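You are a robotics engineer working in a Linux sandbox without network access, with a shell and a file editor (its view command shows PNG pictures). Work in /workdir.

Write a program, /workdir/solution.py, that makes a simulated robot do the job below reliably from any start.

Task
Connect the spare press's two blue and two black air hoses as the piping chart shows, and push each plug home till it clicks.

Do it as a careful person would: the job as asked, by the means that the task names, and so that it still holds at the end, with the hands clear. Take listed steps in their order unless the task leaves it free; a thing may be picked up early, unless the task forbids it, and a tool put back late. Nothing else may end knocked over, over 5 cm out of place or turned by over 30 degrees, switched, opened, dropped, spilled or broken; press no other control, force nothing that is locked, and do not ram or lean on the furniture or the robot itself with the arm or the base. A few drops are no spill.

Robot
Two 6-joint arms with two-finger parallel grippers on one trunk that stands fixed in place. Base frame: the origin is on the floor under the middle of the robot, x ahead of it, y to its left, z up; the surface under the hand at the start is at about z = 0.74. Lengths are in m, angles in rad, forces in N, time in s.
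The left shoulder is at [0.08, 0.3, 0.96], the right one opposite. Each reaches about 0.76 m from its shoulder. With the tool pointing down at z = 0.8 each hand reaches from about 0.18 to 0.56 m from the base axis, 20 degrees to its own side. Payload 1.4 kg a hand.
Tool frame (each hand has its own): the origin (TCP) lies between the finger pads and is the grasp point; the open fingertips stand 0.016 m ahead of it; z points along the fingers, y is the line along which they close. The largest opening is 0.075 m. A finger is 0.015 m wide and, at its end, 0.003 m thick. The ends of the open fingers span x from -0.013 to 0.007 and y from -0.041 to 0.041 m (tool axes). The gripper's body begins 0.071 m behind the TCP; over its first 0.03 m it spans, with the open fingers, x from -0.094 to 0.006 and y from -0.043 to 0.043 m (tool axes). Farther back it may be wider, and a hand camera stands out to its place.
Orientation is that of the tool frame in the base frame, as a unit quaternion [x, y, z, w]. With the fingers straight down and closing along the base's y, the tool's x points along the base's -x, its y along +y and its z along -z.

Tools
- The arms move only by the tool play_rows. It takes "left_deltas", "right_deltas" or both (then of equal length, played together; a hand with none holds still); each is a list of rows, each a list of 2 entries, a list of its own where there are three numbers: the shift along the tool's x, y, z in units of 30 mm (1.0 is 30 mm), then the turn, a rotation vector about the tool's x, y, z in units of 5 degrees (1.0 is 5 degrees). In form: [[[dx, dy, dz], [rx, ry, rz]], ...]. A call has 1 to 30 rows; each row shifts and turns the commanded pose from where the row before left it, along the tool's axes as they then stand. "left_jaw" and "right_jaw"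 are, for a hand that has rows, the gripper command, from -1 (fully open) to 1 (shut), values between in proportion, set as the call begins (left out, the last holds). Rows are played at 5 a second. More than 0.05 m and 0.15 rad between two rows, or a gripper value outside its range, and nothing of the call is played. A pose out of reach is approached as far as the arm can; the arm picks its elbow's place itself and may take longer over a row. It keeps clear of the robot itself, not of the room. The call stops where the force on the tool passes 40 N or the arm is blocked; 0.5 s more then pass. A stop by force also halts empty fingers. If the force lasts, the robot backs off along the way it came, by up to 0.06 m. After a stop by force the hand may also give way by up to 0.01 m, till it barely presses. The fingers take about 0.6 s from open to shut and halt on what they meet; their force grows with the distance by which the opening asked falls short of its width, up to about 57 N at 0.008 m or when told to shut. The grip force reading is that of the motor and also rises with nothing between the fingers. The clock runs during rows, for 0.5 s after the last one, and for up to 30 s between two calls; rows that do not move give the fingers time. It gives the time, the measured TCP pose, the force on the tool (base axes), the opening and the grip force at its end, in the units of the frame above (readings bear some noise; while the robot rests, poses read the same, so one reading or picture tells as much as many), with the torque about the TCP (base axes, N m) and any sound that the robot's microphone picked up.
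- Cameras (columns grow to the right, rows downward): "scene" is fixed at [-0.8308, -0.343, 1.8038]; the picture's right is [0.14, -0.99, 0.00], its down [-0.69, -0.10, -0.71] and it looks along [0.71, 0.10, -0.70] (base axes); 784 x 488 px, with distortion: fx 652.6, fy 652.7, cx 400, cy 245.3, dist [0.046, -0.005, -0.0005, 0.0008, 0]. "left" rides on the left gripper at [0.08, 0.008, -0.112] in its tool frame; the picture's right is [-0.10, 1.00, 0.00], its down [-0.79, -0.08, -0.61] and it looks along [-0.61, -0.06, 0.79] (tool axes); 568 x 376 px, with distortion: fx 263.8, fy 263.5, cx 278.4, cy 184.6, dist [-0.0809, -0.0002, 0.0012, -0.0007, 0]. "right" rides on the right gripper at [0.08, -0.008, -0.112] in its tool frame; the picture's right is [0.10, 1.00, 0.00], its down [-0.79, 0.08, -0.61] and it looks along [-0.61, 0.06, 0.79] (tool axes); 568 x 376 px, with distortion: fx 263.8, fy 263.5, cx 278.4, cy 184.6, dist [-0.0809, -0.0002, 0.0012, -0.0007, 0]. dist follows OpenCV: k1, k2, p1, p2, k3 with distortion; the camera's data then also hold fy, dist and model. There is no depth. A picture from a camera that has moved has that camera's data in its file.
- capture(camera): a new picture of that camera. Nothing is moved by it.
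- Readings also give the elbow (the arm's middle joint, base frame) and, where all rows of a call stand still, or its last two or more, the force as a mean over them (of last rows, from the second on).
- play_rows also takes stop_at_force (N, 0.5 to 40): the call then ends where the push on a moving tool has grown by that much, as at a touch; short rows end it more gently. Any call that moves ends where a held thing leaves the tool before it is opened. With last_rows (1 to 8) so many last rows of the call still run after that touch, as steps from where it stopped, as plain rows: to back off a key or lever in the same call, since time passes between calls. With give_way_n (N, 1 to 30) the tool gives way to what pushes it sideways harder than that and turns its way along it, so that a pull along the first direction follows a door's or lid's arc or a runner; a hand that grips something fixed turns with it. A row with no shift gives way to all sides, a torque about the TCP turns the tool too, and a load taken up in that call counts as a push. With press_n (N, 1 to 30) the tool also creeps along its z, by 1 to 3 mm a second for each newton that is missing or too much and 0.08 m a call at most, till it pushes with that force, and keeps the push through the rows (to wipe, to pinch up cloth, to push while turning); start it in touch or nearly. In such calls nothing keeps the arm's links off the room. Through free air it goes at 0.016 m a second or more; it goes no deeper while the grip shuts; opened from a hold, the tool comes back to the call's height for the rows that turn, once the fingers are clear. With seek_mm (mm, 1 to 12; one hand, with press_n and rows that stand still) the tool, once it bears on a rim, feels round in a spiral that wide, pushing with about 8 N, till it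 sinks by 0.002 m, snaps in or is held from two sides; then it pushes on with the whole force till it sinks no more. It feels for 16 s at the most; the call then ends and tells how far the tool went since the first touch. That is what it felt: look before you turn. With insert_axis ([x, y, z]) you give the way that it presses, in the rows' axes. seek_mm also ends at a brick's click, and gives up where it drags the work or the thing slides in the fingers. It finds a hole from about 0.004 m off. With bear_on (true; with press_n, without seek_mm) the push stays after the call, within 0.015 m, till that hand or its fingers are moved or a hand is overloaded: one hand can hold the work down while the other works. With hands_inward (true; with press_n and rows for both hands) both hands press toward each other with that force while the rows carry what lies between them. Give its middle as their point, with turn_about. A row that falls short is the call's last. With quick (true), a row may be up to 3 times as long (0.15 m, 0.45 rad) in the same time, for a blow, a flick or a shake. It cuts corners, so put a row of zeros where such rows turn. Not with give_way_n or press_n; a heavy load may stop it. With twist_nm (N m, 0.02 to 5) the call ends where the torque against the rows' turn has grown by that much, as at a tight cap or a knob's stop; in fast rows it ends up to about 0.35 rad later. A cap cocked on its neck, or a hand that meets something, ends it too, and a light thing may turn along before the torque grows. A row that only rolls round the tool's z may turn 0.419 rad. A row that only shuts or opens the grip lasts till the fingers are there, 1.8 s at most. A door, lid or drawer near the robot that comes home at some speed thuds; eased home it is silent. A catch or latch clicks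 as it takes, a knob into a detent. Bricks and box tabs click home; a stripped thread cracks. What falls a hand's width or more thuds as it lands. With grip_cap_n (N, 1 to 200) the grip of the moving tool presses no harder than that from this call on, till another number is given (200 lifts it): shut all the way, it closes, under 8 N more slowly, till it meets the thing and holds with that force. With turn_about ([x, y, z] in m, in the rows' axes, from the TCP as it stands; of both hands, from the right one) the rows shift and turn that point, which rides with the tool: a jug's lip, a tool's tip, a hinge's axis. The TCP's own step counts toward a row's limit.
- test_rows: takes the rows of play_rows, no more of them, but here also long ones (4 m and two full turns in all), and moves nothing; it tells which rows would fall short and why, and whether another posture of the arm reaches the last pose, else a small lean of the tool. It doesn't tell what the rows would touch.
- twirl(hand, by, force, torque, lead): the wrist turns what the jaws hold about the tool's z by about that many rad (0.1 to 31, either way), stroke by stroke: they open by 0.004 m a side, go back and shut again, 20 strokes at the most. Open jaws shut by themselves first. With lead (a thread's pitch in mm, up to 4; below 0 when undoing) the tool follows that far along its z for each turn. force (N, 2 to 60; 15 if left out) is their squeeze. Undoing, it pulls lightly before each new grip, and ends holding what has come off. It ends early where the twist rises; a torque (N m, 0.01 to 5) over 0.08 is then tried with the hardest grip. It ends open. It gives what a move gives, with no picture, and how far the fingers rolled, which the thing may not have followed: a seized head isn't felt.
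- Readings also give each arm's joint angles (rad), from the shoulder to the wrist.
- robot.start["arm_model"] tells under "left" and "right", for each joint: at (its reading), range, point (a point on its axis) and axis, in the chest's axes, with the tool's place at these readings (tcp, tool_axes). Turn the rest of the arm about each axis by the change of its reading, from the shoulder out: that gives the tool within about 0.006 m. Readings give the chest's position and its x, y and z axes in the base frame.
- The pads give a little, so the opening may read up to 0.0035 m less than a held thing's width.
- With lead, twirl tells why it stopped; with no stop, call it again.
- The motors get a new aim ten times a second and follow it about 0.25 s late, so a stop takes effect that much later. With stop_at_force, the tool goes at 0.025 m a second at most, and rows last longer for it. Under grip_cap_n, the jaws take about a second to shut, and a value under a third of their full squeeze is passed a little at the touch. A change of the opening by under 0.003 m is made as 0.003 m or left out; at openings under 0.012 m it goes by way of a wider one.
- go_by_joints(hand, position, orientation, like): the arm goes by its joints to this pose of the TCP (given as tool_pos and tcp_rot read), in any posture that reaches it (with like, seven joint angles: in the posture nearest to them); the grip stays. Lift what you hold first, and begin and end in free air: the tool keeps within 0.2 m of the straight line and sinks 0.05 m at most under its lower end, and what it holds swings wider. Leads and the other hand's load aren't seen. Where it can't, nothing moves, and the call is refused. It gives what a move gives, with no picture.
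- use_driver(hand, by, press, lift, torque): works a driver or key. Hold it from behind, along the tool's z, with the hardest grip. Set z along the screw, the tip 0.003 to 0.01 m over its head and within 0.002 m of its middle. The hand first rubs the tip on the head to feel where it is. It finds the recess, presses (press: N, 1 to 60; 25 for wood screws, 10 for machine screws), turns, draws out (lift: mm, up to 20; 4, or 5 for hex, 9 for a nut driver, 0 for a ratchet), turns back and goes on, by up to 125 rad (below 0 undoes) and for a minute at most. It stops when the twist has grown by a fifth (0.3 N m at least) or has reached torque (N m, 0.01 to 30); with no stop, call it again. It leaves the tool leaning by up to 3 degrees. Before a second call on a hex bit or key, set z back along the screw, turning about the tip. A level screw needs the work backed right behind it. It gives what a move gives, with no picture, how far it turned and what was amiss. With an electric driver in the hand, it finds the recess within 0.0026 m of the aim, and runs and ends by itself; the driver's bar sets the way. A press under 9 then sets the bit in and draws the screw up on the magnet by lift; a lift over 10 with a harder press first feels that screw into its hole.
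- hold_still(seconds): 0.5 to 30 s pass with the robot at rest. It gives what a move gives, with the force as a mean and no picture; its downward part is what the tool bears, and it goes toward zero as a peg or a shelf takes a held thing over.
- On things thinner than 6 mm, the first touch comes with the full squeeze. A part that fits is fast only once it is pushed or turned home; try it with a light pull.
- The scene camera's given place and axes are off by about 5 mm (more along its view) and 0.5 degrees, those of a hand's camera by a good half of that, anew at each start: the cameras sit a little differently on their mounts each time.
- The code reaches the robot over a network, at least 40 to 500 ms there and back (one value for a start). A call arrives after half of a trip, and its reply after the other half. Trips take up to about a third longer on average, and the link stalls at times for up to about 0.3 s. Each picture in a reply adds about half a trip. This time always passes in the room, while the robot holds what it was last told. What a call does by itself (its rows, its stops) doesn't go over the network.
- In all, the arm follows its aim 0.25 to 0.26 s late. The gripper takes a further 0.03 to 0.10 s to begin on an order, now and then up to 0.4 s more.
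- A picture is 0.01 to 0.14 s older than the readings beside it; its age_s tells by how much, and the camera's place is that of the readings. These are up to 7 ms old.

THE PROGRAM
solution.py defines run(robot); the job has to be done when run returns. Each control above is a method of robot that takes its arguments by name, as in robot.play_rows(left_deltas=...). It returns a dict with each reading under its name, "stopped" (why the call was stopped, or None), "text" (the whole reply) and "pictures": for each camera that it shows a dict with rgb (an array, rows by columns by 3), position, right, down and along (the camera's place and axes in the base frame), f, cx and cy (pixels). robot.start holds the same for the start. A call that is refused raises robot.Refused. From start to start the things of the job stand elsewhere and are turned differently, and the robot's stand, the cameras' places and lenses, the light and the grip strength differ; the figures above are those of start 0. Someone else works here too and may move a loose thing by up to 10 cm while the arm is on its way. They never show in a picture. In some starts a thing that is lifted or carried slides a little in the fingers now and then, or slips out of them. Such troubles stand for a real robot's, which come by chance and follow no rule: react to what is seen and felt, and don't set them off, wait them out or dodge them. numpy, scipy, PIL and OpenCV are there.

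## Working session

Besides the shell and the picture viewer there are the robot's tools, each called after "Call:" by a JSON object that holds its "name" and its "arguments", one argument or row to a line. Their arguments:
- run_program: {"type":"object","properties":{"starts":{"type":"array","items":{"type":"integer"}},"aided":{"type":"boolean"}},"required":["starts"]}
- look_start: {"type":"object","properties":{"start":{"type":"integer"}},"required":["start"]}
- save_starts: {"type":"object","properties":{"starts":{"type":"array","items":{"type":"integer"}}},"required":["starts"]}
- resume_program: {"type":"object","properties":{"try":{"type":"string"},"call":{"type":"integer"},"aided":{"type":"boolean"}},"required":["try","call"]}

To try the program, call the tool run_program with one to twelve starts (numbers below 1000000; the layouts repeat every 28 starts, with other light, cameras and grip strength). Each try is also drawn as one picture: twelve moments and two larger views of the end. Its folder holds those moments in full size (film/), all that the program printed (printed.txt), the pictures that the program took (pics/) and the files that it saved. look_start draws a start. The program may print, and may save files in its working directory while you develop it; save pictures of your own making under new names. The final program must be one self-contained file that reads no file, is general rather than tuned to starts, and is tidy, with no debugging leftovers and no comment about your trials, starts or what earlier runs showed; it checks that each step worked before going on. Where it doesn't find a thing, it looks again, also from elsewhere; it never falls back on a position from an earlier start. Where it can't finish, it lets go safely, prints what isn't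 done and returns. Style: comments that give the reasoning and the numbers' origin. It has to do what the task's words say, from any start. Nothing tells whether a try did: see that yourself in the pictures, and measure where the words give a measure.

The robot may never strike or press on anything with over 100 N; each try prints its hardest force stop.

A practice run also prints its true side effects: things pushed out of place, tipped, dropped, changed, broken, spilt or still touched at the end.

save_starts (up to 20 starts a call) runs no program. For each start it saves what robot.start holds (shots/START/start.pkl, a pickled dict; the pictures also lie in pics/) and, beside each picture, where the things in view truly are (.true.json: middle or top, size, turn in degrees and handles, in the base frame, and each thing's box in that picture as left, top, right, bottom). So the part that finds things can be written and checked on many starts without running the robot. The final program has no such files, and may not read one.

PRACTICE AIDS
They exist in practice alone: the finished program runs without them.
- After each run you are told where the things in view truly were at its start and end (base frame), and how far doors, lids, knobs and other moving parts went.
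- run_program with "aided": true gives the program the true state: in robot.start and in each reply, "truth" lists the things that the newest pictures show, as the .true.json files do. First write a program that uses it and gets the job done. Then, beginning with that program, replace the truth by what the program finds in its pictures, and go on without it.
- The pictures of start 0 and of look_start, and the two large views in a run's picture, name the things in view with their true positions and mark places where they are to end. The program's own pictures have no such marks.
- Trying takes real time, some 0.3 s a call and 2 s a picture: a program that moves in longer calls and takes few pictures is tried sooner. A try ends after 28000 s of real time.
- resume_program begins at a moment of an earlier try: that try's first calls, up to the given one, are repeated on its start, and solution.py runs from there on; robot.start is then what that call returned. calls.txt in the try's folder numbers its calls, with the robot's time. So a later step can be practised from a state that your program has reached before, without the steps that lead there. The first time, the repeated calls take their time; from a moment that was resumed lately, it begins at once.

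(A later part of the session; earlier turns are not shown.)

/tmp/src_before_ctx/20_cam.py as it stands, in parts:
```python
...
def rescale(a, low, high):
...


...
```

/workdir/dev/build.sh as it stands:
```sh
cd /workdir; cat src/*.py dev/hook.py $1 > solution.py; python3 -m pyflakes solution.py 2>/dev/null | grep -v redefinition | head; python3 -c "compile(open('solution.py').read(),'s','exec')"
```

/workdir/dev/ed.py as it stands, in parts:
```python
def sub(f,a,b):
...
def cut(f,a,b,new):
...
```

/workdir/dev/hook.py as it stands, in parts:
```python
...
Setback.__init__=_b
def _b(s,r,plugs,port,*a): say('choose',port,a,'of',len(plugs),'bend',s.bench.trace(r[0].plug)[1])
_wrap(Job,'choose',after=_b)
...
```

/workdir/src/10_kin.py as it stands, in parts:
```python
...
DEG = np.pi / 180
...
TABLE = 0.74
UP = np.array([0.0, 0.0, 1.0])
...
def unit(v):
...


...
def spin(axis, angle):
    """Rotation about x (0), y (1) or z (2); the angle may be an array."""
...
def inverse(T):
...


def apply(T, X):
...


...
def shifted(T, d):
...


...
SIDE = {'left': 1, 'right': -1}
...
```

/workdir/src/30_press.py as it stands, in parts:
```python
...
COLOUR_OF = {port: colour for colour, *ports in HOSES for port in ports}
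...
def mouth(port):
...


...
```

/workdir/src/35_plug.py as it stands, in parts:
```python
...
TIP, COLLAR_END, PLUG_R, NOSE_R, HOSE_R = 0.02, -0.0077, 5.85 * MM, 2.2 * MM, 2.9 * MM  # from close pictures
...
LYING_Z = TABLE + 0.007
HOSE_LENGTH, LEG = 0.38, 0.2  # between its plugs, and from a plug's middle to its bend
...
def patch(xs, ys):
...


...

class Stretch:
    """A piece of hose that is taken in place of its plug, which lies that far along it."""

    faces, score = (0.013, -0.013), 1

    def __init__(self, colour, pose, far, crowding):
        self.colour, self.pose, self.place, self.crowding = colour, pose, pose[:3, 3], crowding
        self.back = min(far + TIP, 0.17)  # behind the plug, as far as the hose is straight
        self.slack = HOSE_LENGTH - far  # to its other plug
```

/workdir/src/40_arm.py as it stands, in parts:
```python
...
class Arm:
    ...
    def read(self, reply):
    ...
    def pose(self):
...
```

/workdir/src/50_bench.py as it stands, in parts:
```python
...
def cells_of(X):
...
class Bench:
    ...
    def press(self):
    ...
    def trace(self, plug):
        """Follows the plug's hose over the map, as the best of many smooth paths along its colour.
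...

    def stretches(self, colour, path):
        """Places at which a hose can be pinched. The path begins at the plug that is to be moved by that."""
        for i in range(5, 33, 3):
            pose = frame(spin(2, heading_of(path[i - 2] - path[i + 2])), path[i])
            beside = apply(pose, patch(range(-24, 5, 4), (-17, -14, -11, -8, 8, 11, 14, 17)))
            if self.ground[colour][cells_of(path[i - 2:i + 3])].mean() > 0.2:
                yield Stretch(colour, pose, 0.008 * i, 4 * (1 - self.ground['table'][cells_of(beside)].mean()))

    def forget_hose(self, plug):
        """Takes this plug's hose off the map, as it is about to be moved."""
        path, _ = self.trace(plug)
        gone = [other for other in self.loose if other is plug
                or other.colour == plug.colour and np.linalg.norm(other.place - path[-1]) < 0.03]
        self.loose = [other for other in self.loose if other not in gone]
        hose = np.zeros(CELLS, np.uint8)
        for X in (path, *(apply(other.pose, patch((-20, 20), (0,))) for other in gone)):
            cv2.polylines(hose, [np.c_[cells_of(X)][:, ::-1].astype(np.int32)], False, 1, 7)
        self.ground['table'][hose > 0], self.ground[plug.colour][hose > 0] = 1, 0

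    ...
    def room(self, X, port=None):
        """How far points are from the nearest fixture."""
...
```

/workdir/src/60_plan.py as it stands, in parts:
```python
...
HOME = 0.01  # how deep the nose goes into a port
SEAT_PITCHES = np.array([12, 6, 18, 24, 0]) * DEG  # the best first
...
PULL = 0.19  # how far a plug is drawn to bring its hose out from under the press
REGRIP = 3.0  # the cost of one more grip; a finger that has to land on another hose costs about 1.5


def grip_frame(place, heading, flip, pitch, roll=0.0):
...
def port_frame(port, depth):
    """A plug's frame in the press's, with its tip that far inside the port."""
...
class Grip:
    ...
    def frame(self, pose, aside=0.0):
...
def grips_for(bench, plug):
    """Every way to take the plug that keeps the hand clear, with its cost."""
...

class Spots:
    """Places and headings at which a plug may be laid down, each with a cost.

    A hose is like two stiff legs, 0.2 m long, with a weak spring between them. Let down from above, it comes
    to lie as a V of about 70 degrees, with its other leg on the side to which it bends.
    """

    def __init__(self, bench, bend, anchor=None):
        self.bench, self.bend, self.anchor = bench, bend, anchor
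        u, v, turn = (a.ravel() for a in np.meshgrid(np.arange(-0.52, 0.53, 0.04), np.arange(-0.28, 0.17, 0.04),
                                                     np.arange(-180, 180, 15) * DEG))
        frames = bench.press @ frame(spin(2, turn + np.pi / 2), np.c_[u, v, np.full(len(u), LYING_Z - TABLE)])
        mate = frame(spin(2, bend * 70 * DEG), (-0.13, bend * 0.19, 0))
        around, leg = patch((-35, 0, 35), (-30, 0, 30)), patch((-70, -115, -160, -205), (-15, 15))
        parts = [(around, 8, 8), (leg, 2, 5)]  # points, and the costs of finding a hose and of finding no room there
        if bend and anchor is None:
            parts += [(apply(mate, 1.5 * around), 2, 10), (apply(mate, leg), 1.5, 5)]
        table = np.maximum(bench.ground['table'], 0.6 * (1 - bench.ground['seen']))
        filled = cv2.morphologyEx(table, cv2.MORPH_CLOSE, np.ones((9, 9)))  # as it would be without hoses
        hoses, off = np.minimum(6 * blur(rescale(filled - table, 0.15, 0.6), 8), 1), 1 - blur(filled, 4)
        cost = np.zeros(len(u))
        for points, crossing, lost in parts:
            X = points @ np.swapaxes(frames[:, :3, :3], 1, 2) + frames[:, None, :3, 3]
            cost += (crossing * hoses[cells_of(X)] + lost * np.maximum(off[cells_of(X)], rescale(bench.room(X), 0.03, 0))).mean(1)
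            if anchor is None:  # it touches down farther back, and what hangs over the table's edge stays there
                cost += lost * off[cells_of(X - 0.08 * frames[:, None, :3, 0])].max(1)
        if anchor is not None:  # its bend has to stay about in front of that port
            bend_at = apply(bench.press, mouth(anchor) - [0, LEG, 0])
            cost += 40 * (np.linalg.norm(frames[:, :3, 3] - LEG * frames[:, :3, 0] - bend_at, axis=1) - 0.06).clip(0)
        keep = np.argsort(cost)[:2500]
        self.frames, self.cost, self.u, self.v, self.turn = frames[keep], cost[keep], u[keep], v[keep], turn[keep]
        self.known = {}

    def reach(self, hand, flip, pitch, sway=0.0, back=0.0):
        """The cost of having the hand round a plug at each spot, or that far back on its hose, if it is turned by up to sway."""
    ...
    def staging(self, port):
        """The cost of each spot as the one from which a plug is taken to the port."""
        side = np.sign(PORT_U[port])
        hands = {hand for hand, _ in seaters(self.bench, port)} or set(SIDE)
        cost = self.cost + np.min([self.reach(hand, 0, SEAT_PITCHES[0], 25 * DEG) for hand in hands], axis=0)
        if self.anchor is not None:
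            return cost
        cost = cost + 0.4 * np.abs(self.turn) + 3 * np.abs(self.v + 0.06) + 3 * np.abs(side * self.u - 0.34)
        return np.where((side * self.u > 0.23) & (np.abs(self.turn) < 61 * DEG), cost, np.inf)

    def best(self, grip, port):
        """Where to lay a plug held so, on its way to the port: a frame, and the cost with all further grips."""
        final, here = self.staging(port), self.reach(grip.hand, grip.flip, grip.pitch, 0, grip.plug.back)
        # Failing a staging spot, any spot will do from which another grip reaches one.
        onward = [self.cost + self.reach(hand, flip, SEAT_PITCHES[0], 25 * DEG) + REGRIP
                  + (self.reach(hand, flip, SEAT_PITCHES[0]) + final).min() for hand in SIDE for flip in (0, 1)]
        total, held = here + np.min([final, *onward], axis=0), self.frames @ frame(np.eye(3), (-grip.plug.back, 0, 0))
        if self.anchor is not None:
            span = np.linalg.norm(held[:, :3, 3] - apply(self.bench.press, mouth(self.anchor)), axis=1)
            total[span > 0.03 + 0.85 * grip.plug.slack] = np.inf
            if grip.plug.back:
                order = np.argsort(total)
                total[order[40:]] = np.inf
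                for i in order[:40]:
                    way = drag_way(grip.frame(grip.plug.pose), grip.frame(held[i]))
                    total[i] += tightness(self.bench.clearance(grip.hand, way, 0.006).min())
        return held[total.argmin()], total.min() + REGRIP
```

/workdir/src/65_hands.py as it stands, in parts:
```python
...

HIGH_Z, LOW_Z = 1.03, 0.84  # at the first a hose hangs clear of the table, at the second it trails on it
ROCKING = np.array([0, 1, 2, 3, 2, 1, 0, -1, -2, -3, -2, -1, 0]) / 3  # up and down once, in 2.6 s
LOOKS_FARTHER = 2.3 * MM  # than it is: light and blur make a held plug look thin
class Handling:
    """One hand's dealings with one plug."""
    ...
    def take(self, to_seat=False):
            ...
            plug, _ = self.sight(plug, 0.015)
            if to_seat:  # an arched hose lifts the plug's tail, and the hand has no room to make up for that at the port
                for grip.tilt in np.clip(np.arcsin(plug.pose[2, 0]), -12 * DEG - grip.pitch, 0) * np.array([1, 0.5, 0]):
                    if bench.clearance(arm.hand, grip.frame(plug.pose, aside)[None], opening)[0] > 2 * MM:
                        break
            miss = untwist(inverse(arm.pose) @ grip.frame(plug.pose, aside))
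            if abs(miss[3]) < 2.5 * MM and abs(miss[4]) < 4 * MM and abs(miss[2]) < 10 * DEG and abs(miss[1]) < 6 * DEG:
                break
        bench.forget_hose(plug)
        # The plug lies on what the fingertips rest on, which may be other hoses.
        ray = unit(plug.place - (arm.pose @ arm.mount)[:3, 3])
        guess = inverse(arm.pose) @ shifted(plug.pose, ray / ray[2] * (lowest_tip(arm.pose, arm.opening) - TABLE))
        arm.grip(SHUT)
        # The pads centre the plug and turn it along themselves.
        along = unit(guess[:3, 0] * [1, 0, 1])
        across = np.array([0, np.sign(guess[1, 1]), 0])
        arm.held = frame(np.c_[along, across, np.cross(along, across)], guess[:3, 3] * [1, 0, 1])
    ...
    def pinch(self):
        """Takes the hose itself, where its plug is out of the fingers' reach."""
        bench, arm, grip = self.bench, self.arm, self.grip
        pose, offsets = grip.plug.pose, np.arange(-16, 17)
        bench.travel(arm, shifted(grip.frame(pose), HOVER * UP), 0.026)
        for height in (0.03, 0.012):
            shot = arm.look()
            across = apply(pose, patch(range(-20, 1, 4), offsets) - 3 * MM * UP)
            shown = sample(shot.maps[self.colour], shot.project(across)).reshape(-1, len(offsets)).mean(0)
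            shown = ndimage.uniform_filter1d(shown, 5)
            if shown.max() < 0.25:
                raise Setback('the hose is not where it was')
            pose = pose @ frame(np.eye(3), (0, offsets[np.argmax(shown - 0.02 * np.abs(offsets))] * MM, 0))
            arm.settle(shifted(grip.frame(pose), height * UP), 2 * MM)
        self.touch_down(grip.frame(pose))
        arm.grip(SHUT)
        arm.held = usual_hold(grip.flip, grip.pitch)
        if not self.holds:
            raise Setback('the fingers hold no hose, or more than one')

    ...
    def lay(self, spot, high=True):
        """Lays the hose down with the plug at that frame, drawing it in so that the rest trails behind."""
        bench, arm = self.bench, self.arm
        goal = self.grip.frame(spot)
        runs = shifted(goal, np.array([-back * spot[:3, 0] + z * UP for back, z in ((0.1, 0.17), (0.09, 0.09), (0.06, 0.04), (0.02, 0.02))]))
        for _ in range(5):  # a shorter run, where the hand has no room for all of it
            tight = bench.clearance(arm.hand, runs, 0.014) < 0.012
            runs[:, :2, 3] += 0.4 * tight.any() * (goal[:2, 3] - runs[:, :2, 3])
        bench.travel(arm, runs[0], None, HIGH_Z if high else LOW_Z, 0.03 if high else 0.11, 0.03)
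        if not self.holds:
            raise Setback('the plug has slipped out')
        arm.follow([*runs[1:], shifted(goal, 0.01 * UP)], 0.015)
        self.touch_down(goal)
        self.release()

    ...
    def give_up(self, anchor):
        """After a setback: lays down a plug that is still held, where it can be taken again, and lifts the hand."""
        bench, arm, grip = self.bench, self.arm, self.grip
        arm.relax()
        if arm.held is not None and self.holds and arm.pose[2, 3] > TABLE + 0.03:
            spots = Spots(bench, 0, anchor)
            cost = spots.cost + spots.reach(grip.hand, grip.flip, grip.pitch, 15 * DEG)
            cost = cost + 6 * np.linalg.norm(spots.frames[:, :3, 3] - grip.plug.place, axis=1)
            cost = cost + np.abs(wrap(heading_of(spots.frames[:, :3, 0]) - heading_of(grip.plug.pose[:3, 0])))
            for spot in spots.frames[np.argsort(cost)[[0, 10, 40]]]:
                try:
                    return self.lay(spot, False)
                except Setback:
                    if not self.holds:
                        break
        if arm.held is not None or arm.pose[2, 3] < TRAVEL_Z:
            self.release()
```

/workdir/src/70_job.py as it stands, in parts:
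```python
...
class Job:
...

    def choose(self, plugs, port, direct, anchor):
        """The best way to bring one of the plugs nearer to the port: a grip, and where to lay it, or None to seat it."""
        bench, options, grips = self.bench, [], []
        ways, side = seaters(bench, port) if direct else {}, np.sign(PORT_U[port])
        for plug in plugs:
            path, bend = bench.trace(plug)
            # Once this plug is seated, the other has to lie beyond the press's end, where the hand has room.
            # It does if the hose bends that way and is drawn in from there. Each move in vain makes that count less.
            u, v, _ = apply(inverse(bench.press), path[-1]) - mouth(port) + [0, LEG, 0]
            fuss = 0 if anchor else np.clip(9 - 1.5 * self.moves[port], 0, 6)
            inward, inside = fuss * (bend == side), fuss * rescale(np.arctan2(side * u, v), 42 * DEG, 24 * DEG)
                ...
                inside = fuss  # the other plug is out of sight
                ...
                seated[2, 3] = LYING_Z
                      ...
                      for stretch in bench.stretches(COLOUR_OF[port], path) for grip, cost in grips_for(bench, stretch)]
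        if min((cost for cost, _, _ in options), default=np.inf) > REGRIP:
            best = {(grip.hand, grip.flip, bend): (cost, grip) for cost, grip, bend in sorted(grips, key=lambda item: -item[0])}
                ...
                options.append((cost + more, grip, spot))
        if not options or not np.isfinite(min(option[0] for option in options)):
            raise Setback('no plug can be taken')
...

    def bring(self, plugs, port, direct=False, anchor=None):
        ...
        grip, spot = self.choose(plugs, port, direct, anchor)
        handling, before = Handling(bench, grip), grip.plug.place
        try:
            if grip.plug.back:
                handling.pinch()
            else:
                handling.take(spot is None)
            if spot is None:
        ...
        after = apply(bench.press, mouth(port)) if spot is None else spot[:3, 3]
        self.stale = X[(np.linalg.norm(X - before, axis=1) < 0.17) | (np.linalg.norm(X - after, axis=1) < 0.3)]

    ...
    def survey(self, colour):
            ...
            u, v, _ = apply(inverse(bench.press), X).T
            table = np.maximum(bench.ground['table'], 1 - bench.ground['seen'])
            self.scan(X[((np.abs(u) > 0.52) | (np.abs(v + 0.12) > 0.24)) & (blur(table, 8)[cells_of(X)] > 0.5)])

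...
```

Call:
{"name": "resume_program", "arguments": {
  "try": "050_start44",
  "call": 704,
  "aided": true
}}

```text
start 44: the program ran to its end; ended at 1422 s after 155 calls; force stops 0; side effects: none; picture: runs/053_start44/film.png
truly, at the start (base frame, m): blue air hose middle [0.072, -0.648, 0.745]; blue hose plug middle [-0.057, -0.62, 0.747], turned -120.0 degrees; blue hose plug middle [0.065, -0.515, 0.747], turned -176.0 degrees; blue air hose middle [-0.049, -0.537, 0.744]; blue hose plug middle [-0.12, -0.447, 0.747], turned -155.0 degrees; blue hose plug middle [-0.084, -0.429, 0.747], turned -161.0 degrees; black air hose middle [0.492, -0.058, 0.744]; black hose plug middle [0.586, -0.121, 0.747], turned 43.0 degrees; black hose plug middle [0.557, -0.15, 0.747], turned 35.0 degrees; black air hose middle [0.328, -0.084, 0.744]; black hose plug middle [0.442, -0.077, 0.747], turned 81.0 degrees; black hose plug middle [0.436, -0.118, 0.747], turned 72.0 degrees; spare press middle [0.279, -0.431, 0.787], turned -140.0 degrees; piping chart middle [0.464, -0.562, 0.873], turned -142.0 degrees
truly, at the end (base frame, m): blue air hose middle [0.278, -0.262, 0.768]; blue hose plug middle [0.389, -0.288, 0.785], turned 44.0 degrees; blue air hose middle [0.141, -0.408, 0.771]; blue hose plug middle [0.125, -0.529, 0.786], turned 35.0 degrees; black air hose middle [-0.084, -0.608, 0.745]; black hose plug middle [0.011, -0.671, 0.747], turned -114.0 degrees; black hose plug middle [0.021, -0.643, 0.747], turned -112.0 degrees; black air hose middle [0.452, -0.082, 0.746]; black hose plug middle [0.482, -0.179, 0.747], turned 26.0 degrees; black hose plug middle [0.548, -0.158, 0.747], turned 35.0 degrees; spare press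 middle [0.305, -0.461, 0.787], turned -138.0 degrees; piping chart middle [0.464, -0.562, 0.873], turned -142.0 degrees
050_start44:704
cost 0.1066244142668164 0.17 1
 z 0.262 plugs [-160   33   19] [-287  -10  167]
 z 0.199 plugs [-247  -25   15] [-281   -2  104]
 z 0.113 plugs [-210   -9   16] [-231  -21    9]
 z 0.045 plugs [-171  -11    8] [-170  -37    7]
end z 0.079 plugs [-156   -7    7] [-160  -27    7]
54 a(344,-66,19)0.7 a(-429,-56,2)0.4 a(-393,-60,0)0.3 a(321,-71,34)0.6
cost 0.0 0.132 1
 z 0.235 plugs [-158  -62    7] [-154 -100    7]
 z 0.196 plugs [-158  -62    7] [-154 -100    7]
 z 0.116 plugs [-158  -62    7] [-154 -100    7]
 z 0.055 plugs [-143   14   10] [-158  -62    7]
end z 0.068 plugs [-137   17    7] [-155  -48    7]
107 a(-438,-52,-1)0.0 a(-399,-53,-5)1.1 a(-386,-60,-8)1.1 a(-318,-87,-18)0.3
cost 0.1708735227584839 0.17 1
 z 0.261 plugs [-179   -3   19] [-284  -32  176]
 z 0.198 plugs [-234  -23   13] [-274  -29  107]
 z 0.116 plugs [-208  -39   27] [-226  -25    7]
 z 0.047 plugs [-162  -47    8] [-178  -27    7]
end z 0.079 plugs [-143  -46    7] [-157  -20    7]
155 a(335,-57,25)0.3 a(-438,-51,-1)0.0 a(358,-45,28)0.0
```

```bash
cd /workdir; cp -r src src_050; python3 - <<'E'
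exec(open('dev/ed.py').read())
# --- stretches
cut('35_plug.py','class Stretch:','\n\ndef ','''class Stretch:
    """A piece of hose that is taken in place of its plug, which lies that far along it."""

    faces, score = (0.013, -0.013), 1

    def __init__(self, colour, pose, far, crowding):
        self.colour, self.pose, self.place, self.crowding = colour, pose, pose[:3, 3], crowding
        self.back = min(far + TIP, WAIST)  # behind the plug
        self.slack = HOSE_LENGTH - far  # to its other plug
''')
sub('50_bench.py','''    def stretches(self, colour, path):
        """Places at which a hose can be pinched. The path begins at the plug that is to be moved by that."""
        for i in range(5, 33, 3):''','''    def stretches(self, colour, path, farthest):
        """Places at which a hose can be pinched, up to that far along the path from its plug."""
        for i in range(int(farthest / 0.008), 4, -2):''')
# --- spots
cut('60_plan.py','class Spots:','        table = np.maximum(','''class Spots:
    """Places and headings at which a plug may be laid down, each with a cost. anchor holds the hose's other end."""

    def __init__(self, bench, anchor=None):
        self.bench, self.anchor = bench, anchor
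        u, v, turn = (a.ravel() for a in np.meshgrid(np.arange(-0.52, 0.53, 0.04), np.arange(-0.28, 0.17, 0.04),
                                                     np.arange(-180, 180, 15) * DEG))
        frames = bench.press @ frame(spin(2, turn + np.pi / 2), np.c_[u, v, np.full(len(u), LYING_Z - TABLE)])
        # A loose hose lands as a hairpin 35 mm wide, within about 30 mm of where it is meant to.
        wide = 1 if anchor else 2
        around, leg = patch((-35, 0, 35), wide * np.arange(-30, 31, 15)), patch((-70, -115, -160, -205), wide * np.arange(-20, 21, 20))
''')
sub('60_plan.py','''        for points, crossing, lost in parts:
''','''        for points, crossing, lost in ((around, 8, 8), (leg, 3, 5)):  # the costs of finding a hose and no room there
''')
sub('60_plan.py','''            if anchor is None:  # it touches down farther back, and what hangs over the table's edge stays there
                cost += lost * off[cells_of(X - 0.08 * frames[:, None, :3, 0])].max(1)
''','''            if anchor is None:  # what hangs over the table's edge stays there
                cost += lost * off[cells_of(X)].max(1)
''')
sub('60_plan.py','''3 * np.abs(side * self.u - 0.34)
        return np.where((side * self.u > 0.23) & (np.abs(self.turn) < 61 * DEG), cost, np.inf)''','''5 * np.abs(side * self.u - 0.38)
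        return np.where((side * self.u > 0.3) & (np.abs(self.turn) < 46 * DEG), cost, np.inf)''')
sub('60_plan.py','''        onward = [self.cost + self.reach(hand, flip, SEAT_PITCHES[0], 25 * DEG) + REGRIP
                  + (self.reach(hand, flip, SEAT_PITCHES[0]) + final).min() for hand in SIDE for flip in (0, 1)]''','''        back = 0.0 if self.anchor else WAIST
        onward = [self.cost + self.reach(hand, flip, SEAT_PITCHES[0], 25 * DEG, back) + REGRIP
                  + (self.reach(hand, flip, SEAT_PITCHES[0], 0, back) + final).min() for hand in SIDE for flip in (0, 1)]''')
# --- hands
sub('65_hands.py','''HIGH_Z, LOW_Z = 1.03, 0.84  # at the first a hose hangs clear of the table, at the second it trails on it
''','''HIGH_Z, LOW_Z = 1.03, 0.84  # at the first a hose held at its waist hangs clear of the table, at the second it trails on it
''')
sub('65_hands.py','''        """Lays the hose down with the plug at that frame, drawing it in so that the rest trails behind."""
        bench, arm = self.bench, self.arm
        goal = self.grip.frame(spot)
        runs = shifted(goal, np.array([-back * spot[:3, 0] + z * UP for back, z in ((0.1, 0.17), (0.09, 0.09), (0.06, 0.04), (0.02, 0.02))]))
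''','''        """Lays the hose down with what is held at that frame, drawing it in so that the rest trails behind."""
        bench, arm = self.bench, self.arm
        goal, by_waist = self.grip.frame(spot), self.grip.plug.back > 0.7 * WAIST
        slope = ((0.15, 0.24), (0.14, 0.18), (0.08, 0.1), (0.02, 0.03)) if by_waist else ((-0.1, 0.17), (-0.09, 0.09), (-0.06, 0.04), (-0.02, 0.02))
        runs = shifted(goal, np.array([ahead * spot[:3, 0] + z * UP for ahead, z in slope]))
''')
sub('65_hands.py','''HIGH_Z if high else LOW_Z, 0.03 if high else 0.11, 0.03)''','''HIGH_Z if high else LOW_Z, 0.03 if high and not by_waist else 0.11, 0.03)''')
sub('65_hands.py','Spots(bench, 0, anchor)','Spots(bench, anchor)')
sub('65_hands.py','''"""Takes the hose itself, where its plug is out of the fingers' reach."""''','''"""Takes the hose itself."""''')
# --- job
cut('70_job.py','        for plug in plugs:\n            path, bend','        if not options or not','''        paths, fuss = [], 0 if anchor else np.clip(15 - 1.5 * self.moves[port], 0, 12)
        for plug in plugs:
            path, bend = bench.trace(plug)
            paths.append(path)
            # Once this plug is seated, the other has to lie beyond the press's end, where the hand has room.
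            # It does if the hose bends that way and is drawn in from there. Each move in vain makes that count less.
            u, v, _ = apply(inverse(bench.press), path[-1]) - mouth(port) + [0, LEG, 0]
            inward, inside = bend == side, rescale(np.arctan2(side * u, v), 38 * DEG, 20 * DEG)
            unseen = not any(np.linalg.norm(other.place - path[-1]) < 0.04 for other in bench.loose if other.colour == plug.colour)
            # A plug that is turned far while its hose stays lying throws a loop in it.
            coiled = rescale(np.arccos(unit(plug.pose[:3, 0]) @ bench.press[:3, 1]), 70 * DEG, 115 * DEG)
            for grip, cost in grips_for(bench, plug):
                # Carried by a plug, a loose hose drags its other end along, and there is no telling where that lands.
                grips.append((cost + (0 if anchor else REGRIP + 1), grip))
                if (grip.hand, grip.pitch) in ways and not grip.flip and not grip.roll:
                    options.append((cost + ways[grip.hand, grip.pitch] + fuss * max(inward, inside, unseen, coiled), grip, None))
        if min((cost for cost, _, _ in options), default=np.inf) > REGRIP + 0.5 * bool(not anchor):
            grips += self.pinches(paths, port, anchor, min((cost for cost, _ in grips), default=np.inf))
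            best = {(grip.hand, grip.flip, bool(grip.plug.back)): (cost, grip) for cost, grip in sorted(grips, key=lambda item: -item[0])}
            spots = Spots(bench, anchor)
            for cost, grip in best.values():
                spot, more = spots.best(grip, port)
                options.append((cost + more, grip, spot))
''')
sub('70_job.py','''    def choose(self''','''    def pinches(self, paths, port, anchor, otherwise):
        """Ways to take the hoses themselves, with their costs. otherwise is that of the best way to take a plug."""
        bench, colour = self.bench, COLOUR_OF[port]
        if not anchor:  # a loose hose is best held at its waist, and must not be mistaken for a seated one
            seated = [apply(bench.press, mouth(other) - [0, LEG / 2, 0]) for other in bench.plugged if COLOUR_OF[other] == colour]
            stretches = [(stretch, 40 * (WAIST - stretch.back)) for path in paths for stretch in bench.stretches(colour, path, WAIST - 0.01)
                         if all(np.linalg.norm(stretch.place - place) > 0.14 for place in seated)]
        elif otherwise > 2 * REGRIP:
            if not paths:  # the loose end is out of sight, so the hose is followed from its port
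                start = bench.press @ port_frame(anchor, HOME)
                start[2, 3] = LYING_Z
                paths = [bench.trace(Stretch(colour, start, 0, 0))[0][::-1]]
            stretches = [(stretch, REGRIP + 20 * (HOSE_LENGTH - stretch.slack)) for stretch in bench.stretches(colour, paths[0], 0.26)]
        else:
            stretches = []
        return [(cost + more, grip) for stretch, more in stretches for grip, cost in grips_for(bench, stretch)]

    def choose(self''')
sub('70_job.py','> REGRIP + 0.5 * bool(not anchor):','> REGRIP:')
sub('70_job.py','''(np.linalg.norm(X - before, axis=1) < 0.17) | (np.linalg.norm(X - after, axis=1) < 0.3)]''','''(np.linalg.norm(X - before, axis=1) < 0.17) | (np.linalg.norm(X - after, axis=1) < 0.28)]''')
sub('70_job.py','''handling, before = Handling(bench, grip), grip.plug.place''','''handling, before = Handling(bench, grip), apply(grip.plug.pose, (0.7 * grip.plug.back, 0, 0))''')
E
grep -n "HOSE_LENGTH *=\|LEG *=\|HOSE_LENGTH,\|, LEG" src/[123]*.py
```

```text
src/35_plug.py:10:HOSE_LENGTH, LEG = 0.38, 0.2  # between its plugs, and from a plug's middle to its bendTraceback (most recent call last):
  File "<stdin>", line 3, in <module>
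  File "<string>", line 6, in cut
ValueError: substring not found
```

```bash
cd /workdir; diff -r src src_050 && echo same; sed -n '1,16p;/^class Stretch/,$p' src/35_plug.py | head -70
```

```text
same


# ---------------------------------------------------------------- plugs and hoses
# A plug's frame: x runs to its nose, z up, and the origin is the middle of its 40 mm.

TIP, COLLAR_END, PLUG_R, NOSE_R, HOSE_R = 0.02, -0.0077, 5.85 * MM, 2.2 * MM, 2.9 * MM  # from close pictures
CONE = (-0.022, 3.3 * MM), (-0.0165, PLUG_R)  # between the hose and the collar: place and radius of its ends
RIM = 0.012, 5 * MM  # the barrel's end, behind the nose
LYING_Z = TABLE + 0.007
HOSE_LENGTH, LEG = 0.38, 0.2  # between its plugs, and from a plug's middle to its bend
COLOURS = ('blue', 'black')
# How far off a guess at a plug's frame may be: in roll, tilt and heading, then along, across and in height.
LYING = np.array([1e-4, 5 * DEG, 8 * DEG, 5 * MM, 5 * MM, 0.5 * MM])
PINCHED = np.array([1e-4, 5 * DEG, 2 * DEG, 3 * MM, 1 * MM, 0.5 * MM])
UNSURE = np.array([1e-4, 8 * DEG, 1 * DEG, 5 * MM, 0.5 * MM, 5 * MM])

class Stretch:
    """A piece of hose that is taken in place of its plug, which lies that far along it."""

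    faces, score = (0.013, -0.013), 1

    def __init__(self, colour, pose, far, crowding):
        self.colour, self.pose, self.place, self.crowding = colour, pose, pose[:3, 3], crowding
        self.back = min(far + TIP, 0.17)  # behind the plug, as far as the hose is straight
        self.slack = HOSE_LENGTH - far  # to its other plug
```

```bash
cd /workdir; tail -12 src/35_plug.py | head -3; python3 - <<'E'
exec(open('dev/ed.py').read())
sub('35_plug.py','''HOSE_LENGTH, LEG = 0.38, 0.2  # between its plugs, and from a plug's middle to its bend
''','''HOSE_LENGTH, LEG = 0.38, 0.2  # between its plugs, and from a plug's middle to its bend
WAIST = 0.17  # so far behind a plug's middle, just short of the bend, the hose is still straight
''')
cut('35_plug.py','class Stretch:',None,'''class Stretch:
    """A piece of hose that is taken in place of its plug, which lies that far back along the path."""

    faces, score = (0.013, -0.013), 1

    def __init__(self, colour, pose, path=None, far=0.0, crowding=0.0):
        self.colour, self.pose, self.place, self.path, self.crowding = colour, pose, pose[:3, 3], path, crowding
        self.back = min(far + TIP, WAIST)  # behind the plug
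        self.slack = HOSE_LENGTH - far  # to its other plug
''')
sub('50_bench.py','''    def stretches(self, colour, path):
        """Places at which a hose can be pinched. The path begins at the plug that is to be moved by that."""
        for i in range(5, 33, 3):''','''    def stretches(self, colour, path, farthest):
        """Places at which a hose can be pinched, up to that far along the path from its plug."""
        for i in range(round(farthest / 0.008), 4, -2):''')
sub('50_bench.py','Stretch(colour, pose, 0.008 * i,','Stretch(colour, pose, path, 0.008 * i,')
cut('50_bench.py','    def forget_hose','        self.loose = [other','''    def forget_hose(self, colour, path):
        """Takes the hose along this path off the map, as it is about to be moved."""
        gone = [other for other in self.loose if other.colour == colour
                and min(np.linalg.norm(apply(other.pose, (-TIP, 0, 0)) - path[0]) + 0.02, np.linalg.norm(other.place - path[-1])) < 0.03]
''')
sub('50_bench.py',"self.ground[plug.colour][hose > 0] = 1, 0","self.ground[colour][hose > 0] = 1, 0")
sub('65_hands.py','bench.forget_hose(plug)','bench.forget_hose(self.colour, bench.trace(plug)[0])')
# --- spots
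cut('60_plan.py','class Spots:','        table = np.maximum(','''class Spots:
    """Places and headings at which a plug may be laid down, each with a cost. anchor holds the hose's other end."""

    def __init__(self, bench, anchor=None):
        self.bench, self.anchor = bench, anchor
        u, v, turn = (a.ravel() for a in np.meshgrid(np.arange(-0.52, 0.53, 0.04), np.arange(-0.28, 0.17, 0.04),
                                                     np.arange(-180, 180, 15) * DEG))
        frames = bench.press @ frame(spin(2, turn + np.pi / 2), np.c_[u, v, np.full(len(u), LYING_Z - TABLE)])
        # A loose hose lands as a hairpin 35 mm wide, within about 30 mm of where it is meant to.
        wide = 1 if anchor else 2
        around, leg = patch((-35, 0, 35), wide * np.arange(-30, 31, 15)), patch((-70, -115, -160, -205), wide * np.arange(-20, 21, 20))
''')
sub('60_plan.py','''        for points, crossing, lost in parts:
''','''        for points, crossing, lost in ((around, 8, 8), (leg, 3, 5)):  # the costs of finding a hose and no room there
''')
sub('60_plan.py','''            if anchor is None:  # it touches down farther back, and what hangs over the table's edge stays there
                cost += lost * off[cells_of(X - 0.08 * frames[:, None, :3, 0])].max(1)
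''','''            if anchor is None:  # what hangs over the table's edge stays there
                cost += lost * off[cells_of(X)].max(1)
''')
sub('60_plan.py','''3 * np.abs(side * self.u - 0.34)
        return np.where((side * self.u > 0.23) & (np.abs(self.turn) < 61 * DEG), cost, np.inf)''','''5 * np.abs(side * self.u - 0.38)
        return np.where((side * self.u > 0.3) & (np.abs(self.turn) < 46 * DEG), cost, np.inf)''')
sub('60_plan.py','''        onward = [self.cost + self.reach(hand, flip, SEAT_PITCHES[0], 25 * DEG) + REGRIP
                  + (self.reach(hand, flip, SEAT_PITCHES[0]) + final).min() for hand in SIDE for flip in (0, 1)]''','''        back = 0.0 if self.anchor else WAIST
        onward = [self.cost + self.reach(hand, flip, SEAT_PITCHES[0], 25 * DEG, back) + REGRIP
                  + (self.reach(hand, flip, SEAT_PITCHES[0], 0, back) + final).min() for hand in SIDE for flip in (0, 1)]''')
# --- hands
sub('65_hands.py','''HIGH_Z, LOW_Z = 1.03, 0.84  # at the first a hose hangs clear of the table, at the second it trails on it
''','''HIGH_Z, LOW_Z = 1.03, 0.84  # at the first a hose held at its waist hangs clear of the table, at the second it trails on it
''')
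sub('65_hands.py','''        """Lays the hose down with the plug at that frame, drawing it in so that the rest trails behind."""
        bench, arm = self.bench, self.arm
        goal = self.grip.frame(spot)
        runs = shifted(goal, np.array([-back * spot[:3, 0] + z * UP for back, z in ((0.1, 0.17), (0.09, 0.09), (0.06, 0.04), (0.02, 0.02))]))
''','''        """Lays the hose down with what is held at that frame, drawing it in so that the rest trails behind."""
        bench, arm = self.bench, self.arm
        goal, by_waist = self.grip.frame(spot), self.grip.plug.back > 0.7 * WAIST
        slope = ((0.15, 0.24), (0.14, 0.18), (0.08, 0.1), (0.02, 0.03)) if by_waist else ((-0.1, 0.17), (-0.09, 0.09), (-0.06, 0.04), (-0.02, 0.02))
        runs = shifted(goal, np.array([ahead * spot[:3, 0] + z * UP for ahead, z in slope]))
''')
sub('65_hands.py','''HIGH_Z if high else LOW_Z, 0.03 if high else 0.11, 0.03)''','''HIGH_Z if high else LOW_Z, 0.03 if high and not by_waist else 0.11, 0.03)''')
sub('65_hands.py','Spots(bench, 0, anchor)','Spots(bench, anchor)')
sub('65_hands.py','''"""Takes the hose itself, where its plug is out of the fingers' reach."""''','''"""Takes the hose itself."""''')
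# --- job
cut('70_job.py','        for plug in plugs:\n            path, bend','        if not options or not','''        paths, fuss = [], 0 if anchor else np.clip(15 - 1.5 * self.moves[port], 0, 12)
        for plug in plugs:
            path, bend = bench.trace(plug)
            paths.append(path)
            # Once this plug is seated, the other has to lie beyond the press's end, where the hand has room.
            # It does if the hose bends that way and is drawn in from there. Each move in vain makes that count less.
            u, v, _ = apply(inverse(bench.press), path[-1]) - mouth(port) + [0, LEG, 0]
            inward, inside = bend == side, rescale(np.arctan2(side * u, v), 38 * DEG, 20 * DEG)
            unseen = not any(np.linalg.norm(other.place - path[-1]) < 0.04 for other in bench.loose if other.colour == plug.colour)
            # A plug that is turned far while its hose stays lying throws a loop in it.
            coiled = rescale(np.arccos(unit(plug.pose[:3, 0]) @ bench.press[:3, 1]), 70 * DEG, 115 * DEG)
            for grip, cost in grips_for(bench, plug):
                grips.append((cost + (0 if anchor else DRAGGING), grip))
                if (grip.hand, grip.pitch) in ways and not grip.flip and not grip.roll:
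                    options.append((cost + ways[grip.hand, grip.pitch] + fuss * max(inward, inside, unseen, coiled), grip, None))
        if min((cost for cost, _, _ in options), default=np.inf) > REGRIP:
            grips += self.pinches(paths, port, anchor, min((cost for cost, _ in grips), default=np.inf))
            best = {(grip.hand, grip.flip, bool(grip.plug.back)): (cost, grip) for cost, grip in sorted(grips, key=lambda item: -item[0])}
            spots = Spots(bench, anchor)
            for cost, grip in best.values():
                spot, more = spots.best(grip, port)
                options.append((cost + more, grip, spot))
''')
sub('60_plan.py','''costs about 1.5
''','''costs about 1.5
DRAGGING = 4.0  # carried by a plug, a loose hose drags its other end along, and there is no telling where that lands
''')
sub('70_job.py','''    def choose(self''','''    def pinches(self, paths, port, anchor, otherwise):
        """Ways to take the hoses themselves, with their costs. otherwise is that of the best way to take a plug."""
        bench, colour = self.bench, COLOUR_OF[port]
        if not anchor:  # a loose hose is best held at its waist, and must not be mistaken for a seated one
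            seated = [apply(bench.press, mouth(other) - [0, LEG / 2, 0]) for other in bench.plugged if COLOUR_OF[other] == colour]
            stretches = [(stretch, 40 * (WAIST - stretch.back) + (stretch.back < 0.7 * WAIST) * DRAGGING / 2)
                         for path in paths for stretch in bench.stretches(colour, path, WAIST - 0.01)
                         if all(np.linalg.norm(stretch.place - place) > 0.14 for place in seated)]
        elif otherwise > 2 * REGRIP:
            if not paths:  # the loose end is out of sight, so the hose is followed from its port
                start = bench.press @ port_frame(anchor, HOME)
                start[2, 3] = LYING_Z
                paths = [bench.trace(Stretch(colour, start))[0][::-1]]
            stretches = [(stretch, REGRIP + 20 * (HOSE_LENGTH - stretch.slack)) for stretch in bench.stretches(colour, paths[0], 0.26)]
        else:
            stretches = []
        return [(cost + more, grip) for stretch, more in stretches for grip, cost in grips_for(bench, stretch)]

    def choose(self''')
sub('70_job.py','''(np.linalg.norm(X - after, axis=1) < 0.3)]''','''(np.linalg.norm(X - after, axis=1) < 0.28)]''')
sub('70_job.py','''handling, before = Handling(bench, grip), grip.plug.place''','''handling, before = Handling(bench, grip), apply(grip.plug.pose, (0.5 * grip.plug.back, 0, 0))''')
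sub('70_job.py','''                handling.pinch()
''','''                handling.pinch()
                bench.forget_hose(grip.plug.colour, grip.plug.path)
''')
E
sed -i "s/'bend',s.bench.trace(r\[0\].plug)\[1\])/'bend',s.bench.trace(r[0].plug)[1],'back',r[0].plug.back)/" dev/hook.py; sh dev/build.sh; cat dev/s.sh; ls dev/*.py | tr '\n' ' '
```

```text
        return apply(self.pose, (-LEG, 0, 0))


# s.sh RUN [from [to]]: one line for each grip
awk -F'[][]' -v a=${2:-0} -v b=${3:-99999} '$2>=a && $2<=b' /workdir/runs/$1/log.txt | grep -a "\] take\|\] lay\|\] seat\|SETBACK\|PINCH\|heard\|shoved" | sed "s/openings.*//; s/\['run.*//; s/\['[a-z_]*', .*//; s/ flip 0//; s/ roll 0//; s/ pitch / p/; s/ crowd / c/; s/SETBACK/!!/; s/(False,)/low/; s/(True,)//; s/ *> \['heard: \([a-z]*\).*/ \1/; s/ moved.*//; s/the plug //" | awk '/take|shoved/{printf "\n%s",$0;next}{sub(/^\[[0-9]*\] */,"");printf " | %s",$0}'; echo
dev/body.py dev/body2.py dev/cam.py dev/e1.py dev/e10.py dev/e11.py dev/e12.py dev/e13.py dev/e2.py dev/e3.py dev/e4.py dev/e5.py dev/e6.py dev/e7.py dev/e8.py dev/e9.py dev/ed.py dev/explib.py dev/holds.py dev/hook.py dev/kin0.py dev/last.py dev/lay2.py dev/layouts.py dev/lays.py dev/lib.py dev/lib2.py dev/maps.py dev/mkstate.py dev/montage.py dev/near.py dev/p1.py dev/p10.py dev/p11.py dev/p12.py dev/p13.py dev/p14.py dev/p15.py dev/p2.py dev/p3.py dev/p4.py dev/p5.py dev/p6.py dev/p7.py dev/p8.py dev/p9.py dev/pf.py dev/pm.py dev/pushes.py dev/q1.py dev/q2.py dev/q3.py dev/q4.py dev/q5.py dev/q6.py dev/q7.py dev/q8.py dev/r1.py dev/r2.py dev/r3.py dev/r4.py dev/slide_data.py dev/slide_t2.py dev/slide_t3.py dev/slide_test.py dev/state.py dev/t1.py dev/t10.py dev/t11.py dev/t12.py dev/t13.py dev/t2.py dev/t3.py dev/t4.py dev/t5.py dev/t6.py dev/t7.py dev/t8.py dev/t9.py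 dev/tilt_data.py dev/tilt_t.py dev/tilt_t2.py dev/tilts.py dev/tops.py dev/v1.py dev/v2.py dev/v3.py dev/v4.py dev/v5.py dev/v6.py dev/v7.py dev/v8.py dev/x1.py dev/x2.py dev/x3.py dev/x4.py dev/x5.py dev/x6.py dev/x7.py dev/x8.py dev/x9.py 
```

```bash
cd /workdir; echo "MOST_SETBACKS=8" >> dev/hook.py; sh dev/build.sh
```

```text
(no output)
```

Call:
{"name": "run_program", "arguments": {
  "starts": [44,25,10,26],
  "aided": true
}}

```text
start 44: the program ran to its end; ended at 1618 s after 918 calls; force stops 1, the hardest at 40 N; side effects: none; picture: runs/054_start44/film.png
truly, at the start (base frame, m): blue air hose middle [0.072, -0.648, 0.745]; blue hose plug middle [-0.057, -0.62, 0.747], turned -120.0 degrees; blue hose plug middle [0.065, -0.515, 0.747], turned -176.0 degrees; blue air hose middle [-0.049, -0.537, 0.744]; blue hose plug middle [-0.12, -0.447, 0.747], turned -155.0 degrees; blue hose plug middle [-0.084, -0.429, 0.747], turned -161.0 degrees; black air hose middle [0.492, -0.058, 0.744]; black hose plug middle [0.586, -0.121, 0.747], turned 43.0 degrees; black hose plug middle [0.557, -0.15, 0.747], turned 35.0 degrees; black air hose middle [0.328, -0.084, 0.744]; black hose plug middle [0.442, -0.077, 0.747], turned 81.0 degrees; black hose plug middle [0.436, -0.118, 0.747], turned 72.0 degrees; spare press middle [0.279, -0.431, 0.787], turned -140.0 degrees; piping chart middle [0.464, -0.562, 0.873], turned -142.0 degrees
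truly, at the end (base frame, m): blue air hose middle [0.275, -0.267, 0.767]; blue hose plug middle [0.389, -0.291, 0.785], turned -134.0 degrees; blue hose plug middle [0.297, -0.378, 0.786], turned -140.0 degrees; blue air hose middle [0.143, -0.412, 0.769]; blue hose plug middle [0.129, -0.536, 0.786], turned 25.0 degrees; blue hose plug middle [0.271, -0.402, 0.785], turned 41.0 degrees; black air hose middle [0.113, -0.417, 0.776]; black hose plug middle [0.157, -0.509, 0.786], turned 39.0 degrees; black hose plug middle [0.222, -0.448, 0.786], turned 43.0 degrees; black air hose middle [0.24, -0.304, 0.781]; black hose plug middle [0.247, -0.424, 0.786], turned 38.0 degrees; black hose plug middle [0.361, -0.318, 0.786], turned 44.0 degrees; spare press middle [0.307, -0.465, 0.787], turned -137.0 degrees; piping chart middle [0.465, -0.563, 0.873], turned -142.0 degrees
All eight plugs have clicked home.
cpu 68 moves 4 shift [ 4. -1. 44.]

start 25: the program ran to its end; ended at 1926 s after 1017 calls; force stops 1, the hardest at 40 N; side effects: none; picture: runs/054_start25/film.png
truly, at the start (base frame, m): blue air hose middle [-0.075, -0.525, 0.749]; blue hose plug middle [-0.159, -0.449, 0.747], turned -146.0 degrees; blue hose plug middle [-0.126, -0.425, 0.747], turned -153.0 degrees; blue air hose middle [0.037, -0.585, 0.745]; blue hose plug middle [-0.046, -0.508, 0.747], turned -145.0 degrees; blue hose plug middle [-0.012, -0.484, 0.747], turned -154.0 degrees; black air hose middle [0.493, -0.056, 0.744]; black hose plug middle [0.587, -0.12, 0.747], turned 43.0 degrees; black hose plug middle [0.558, -0.149, 0.747], turned 35.0 degrees; black air hose middle [0.434, -0.126, 0.744]; black hose plug middle [0.535, -0.177, 0.747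], turned 50.0 degrees; black hose plug middle [0.509, -0.21, 0.747], turned 42.0 degrees; spare press middle [0.281, -0.42, 0.787], turned -131.0 degrees; piping chart middle [0.437, -0.596, 0.873], turned -141.0 degrees
truly, at the end (base frame, m): blue air hose middle [0.15, -0.414, 0.775]; blue hose plug middle [0.145, -0.532, 0.786], turned 41.0 degrees; blue hose plug middle [0.277, -0.389, 0.785], turned 50.0 degrees; blue air hose middle [0.263, -0.267, 0.773]; blue hose plug middle [0.301, -0.362, 0.786], turned 43.0 degrees; blue hose plug middle [0.387, -0.269, 0.785], turned 51.0 degrees; black air hose middle [0.24, -0.289, 0.775]; black hose plug middle [0.255, -0.413, 0.786], turned 45.0 degrees; black hose plug middle [0.361, -0.298, 0.786], turned 48.0 degrees; black air hose middle [0.122, -0.411, 0.782]; black hose plug middle [0.172, -0.504, 0.786], turned 45.0 degrees; black hose plug middle [0.232, -0.438, 0.786], turned 47.0 degrees; spare press middle [0.318, -0.448, 0.787], turned -133.0 degrees; piping chart middle [0.438, -0.596, 0.873], turned -141.0 degrees
All eight plugs have clicked home.
cpu 79 moves 6 shift [-1. -6. 50.]

start 10: the program ran to its end; ended at 1463 s after 984 calls; force stops 0; side effects: none; picture: runs/054_start10/film.png
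truly, at the start (base frame, m): blue air hose middle [0.307, -0.312, 0.744]; blue hose plug middle [0.211, -0.373, 0.747], turned -71.0 degrees; blue hose plug middle [0.197, -0.335, 0.747], turned -78.0 degrees; blue air hose middle [0.387, -0.285, 0.747]; blue hose plug middle [0.295, -0.355, 0.747], turned -66.0 degrees; blue hose plug middle [0.28, -0.314, 0.747], turned -77.0 degrees; black air hose middle [0.388, 0.409, 0.744]; black hose plug middle [0.5, 0.43, 0.747], turned 87.0 degrees; black hose plug middle [0.5, 0.388, 0.747], turned 80.0 degrees; black air hose middle [0.26, 0.288, 0.744]; black hose plug middle [0.373, 0.299, 0.747], turned 82.0 degrees; black hose plug middle [0.37, 0.257, 0.747], turned 74.0 degrees; spare press middle [0.5, -0.011, 0.787], turned -87.0 degrees
truly, at the end (base frame, m): blue air hose middle [0.35, -0.099, 0.784]; blue hose plug middle [0.44, -0.194, 0.786], turned 89.0 degrees; blue hose plug middle [0.429, 0.002, 0.786], turned 94.0 degrees; blue air hose middle [0.327, 0.095, 0.773]; blue hose plug middle [0.427, 0.036, 0.786], turned 92.0 degrees; blue hose plug middle [0.42, 0.164, 0.785], turned 95.0 degrees; black air hose middle [0.332, -0.113, 0.767]; black hose plug middle [0.433, -0.066, 0.786], turned -87.0 degrees; black hose plug middle [0.437, -0.154, 0.785], turned -92.0 degrees; black air hose middle [0.335, 0.04, 0.773]; black hose plug middle [0.431, -0.031, 0.786], turned 88.0 degrees; black hose plug middle [0.422, 0.124, 0.785], turned 96.0 degrees
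All eight plugs have clicked home.
cpu 84 moves 7 shift [-0. -1. -0.]

start 26: the program ran to its end; ended at 1538 s after 733 calls; force stops 0; side effects: none; picture: runs/054_start26/film.png
truly, at the start (base frame, m): blue air hose middle [0.403, 0.086, 0.744]; blue hose plug middle [0.3, 0.039, 0.747], turned -79.0 degrees; blue hose plug middle [0.29, 0.08, 0.747], turned -87.0 degrees; blue air hose middle [0.522, 0.213, 0.744]; blue hose plug middle [0.429, 0.149, 0.747], turned -68.0 degrees; blue hose plug middle [0.412, 0.186, 0.747], turned -76.0 degrees; black air hose middle [-0.085, 0.635, 0.744]; black hose plug middle [-0.021, 0.728, 0.747], turned 132.0 degrees; black hose plug middle [0.008, 0.699, 0.747], turned 124.0 degrees; black air hose middle [-0.09, 0.505, 0.744]; black hose plug middle [-0.009, 0.584, 0.747], turned 121.0 degrees; black hose plug middle [0.014, 0.55, 0.747], turned 113.0 degrees; spare press middle [0.264, 0.479, 0.787], turned -40.0 degrees; piping chart middle [0.42, 0.617, 0.873], turned -48.0 degrees
truly, at the end (base frame, m): blue air hose middle [0.401, 0.091, 0.744]; blue hose plug middle [0.3, 0.039, 0.747], turned -75.0 degrees; blue hose plug middle [0.29, 0.076, 0.747], turned -82.0 degrees; blue air hose middle [0.031, 0.444, 0.762]; blue hose plug middle [0.093, 0.535, 0.785], turned -34.0 degrees; blue hose plug middle [0.141, 0.446, 0.749], turned -76.0 degrees; black air hose middle [0.272, 0.304, 0.775]; black hose plug middle [0.365, 0.368, 0.786], turned 144.0 degrees; black hose plug middle [0.29, 0.414, 0.786], turned 149.0 degrees; black air hose middle [0.143, 0.404, 0.776]; black hose plug middle [0.26, 0.432, 0.786], turned 145.0 degrees; black hose plug middle [0.128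, 0.513, 0.785], turned 152.0 degrees; spare press middle [0.283, 0.501, 0.787], turned -32.0 degrees; piping chart middle [0.431, 0.637, 0.873], turned -43.0 degrees
Not done: blue plug in port 1, blue plug in port RIGHT A, blue plug in port 2
cpu 67 moves 4 shift [ 8.  3. 31.]
```

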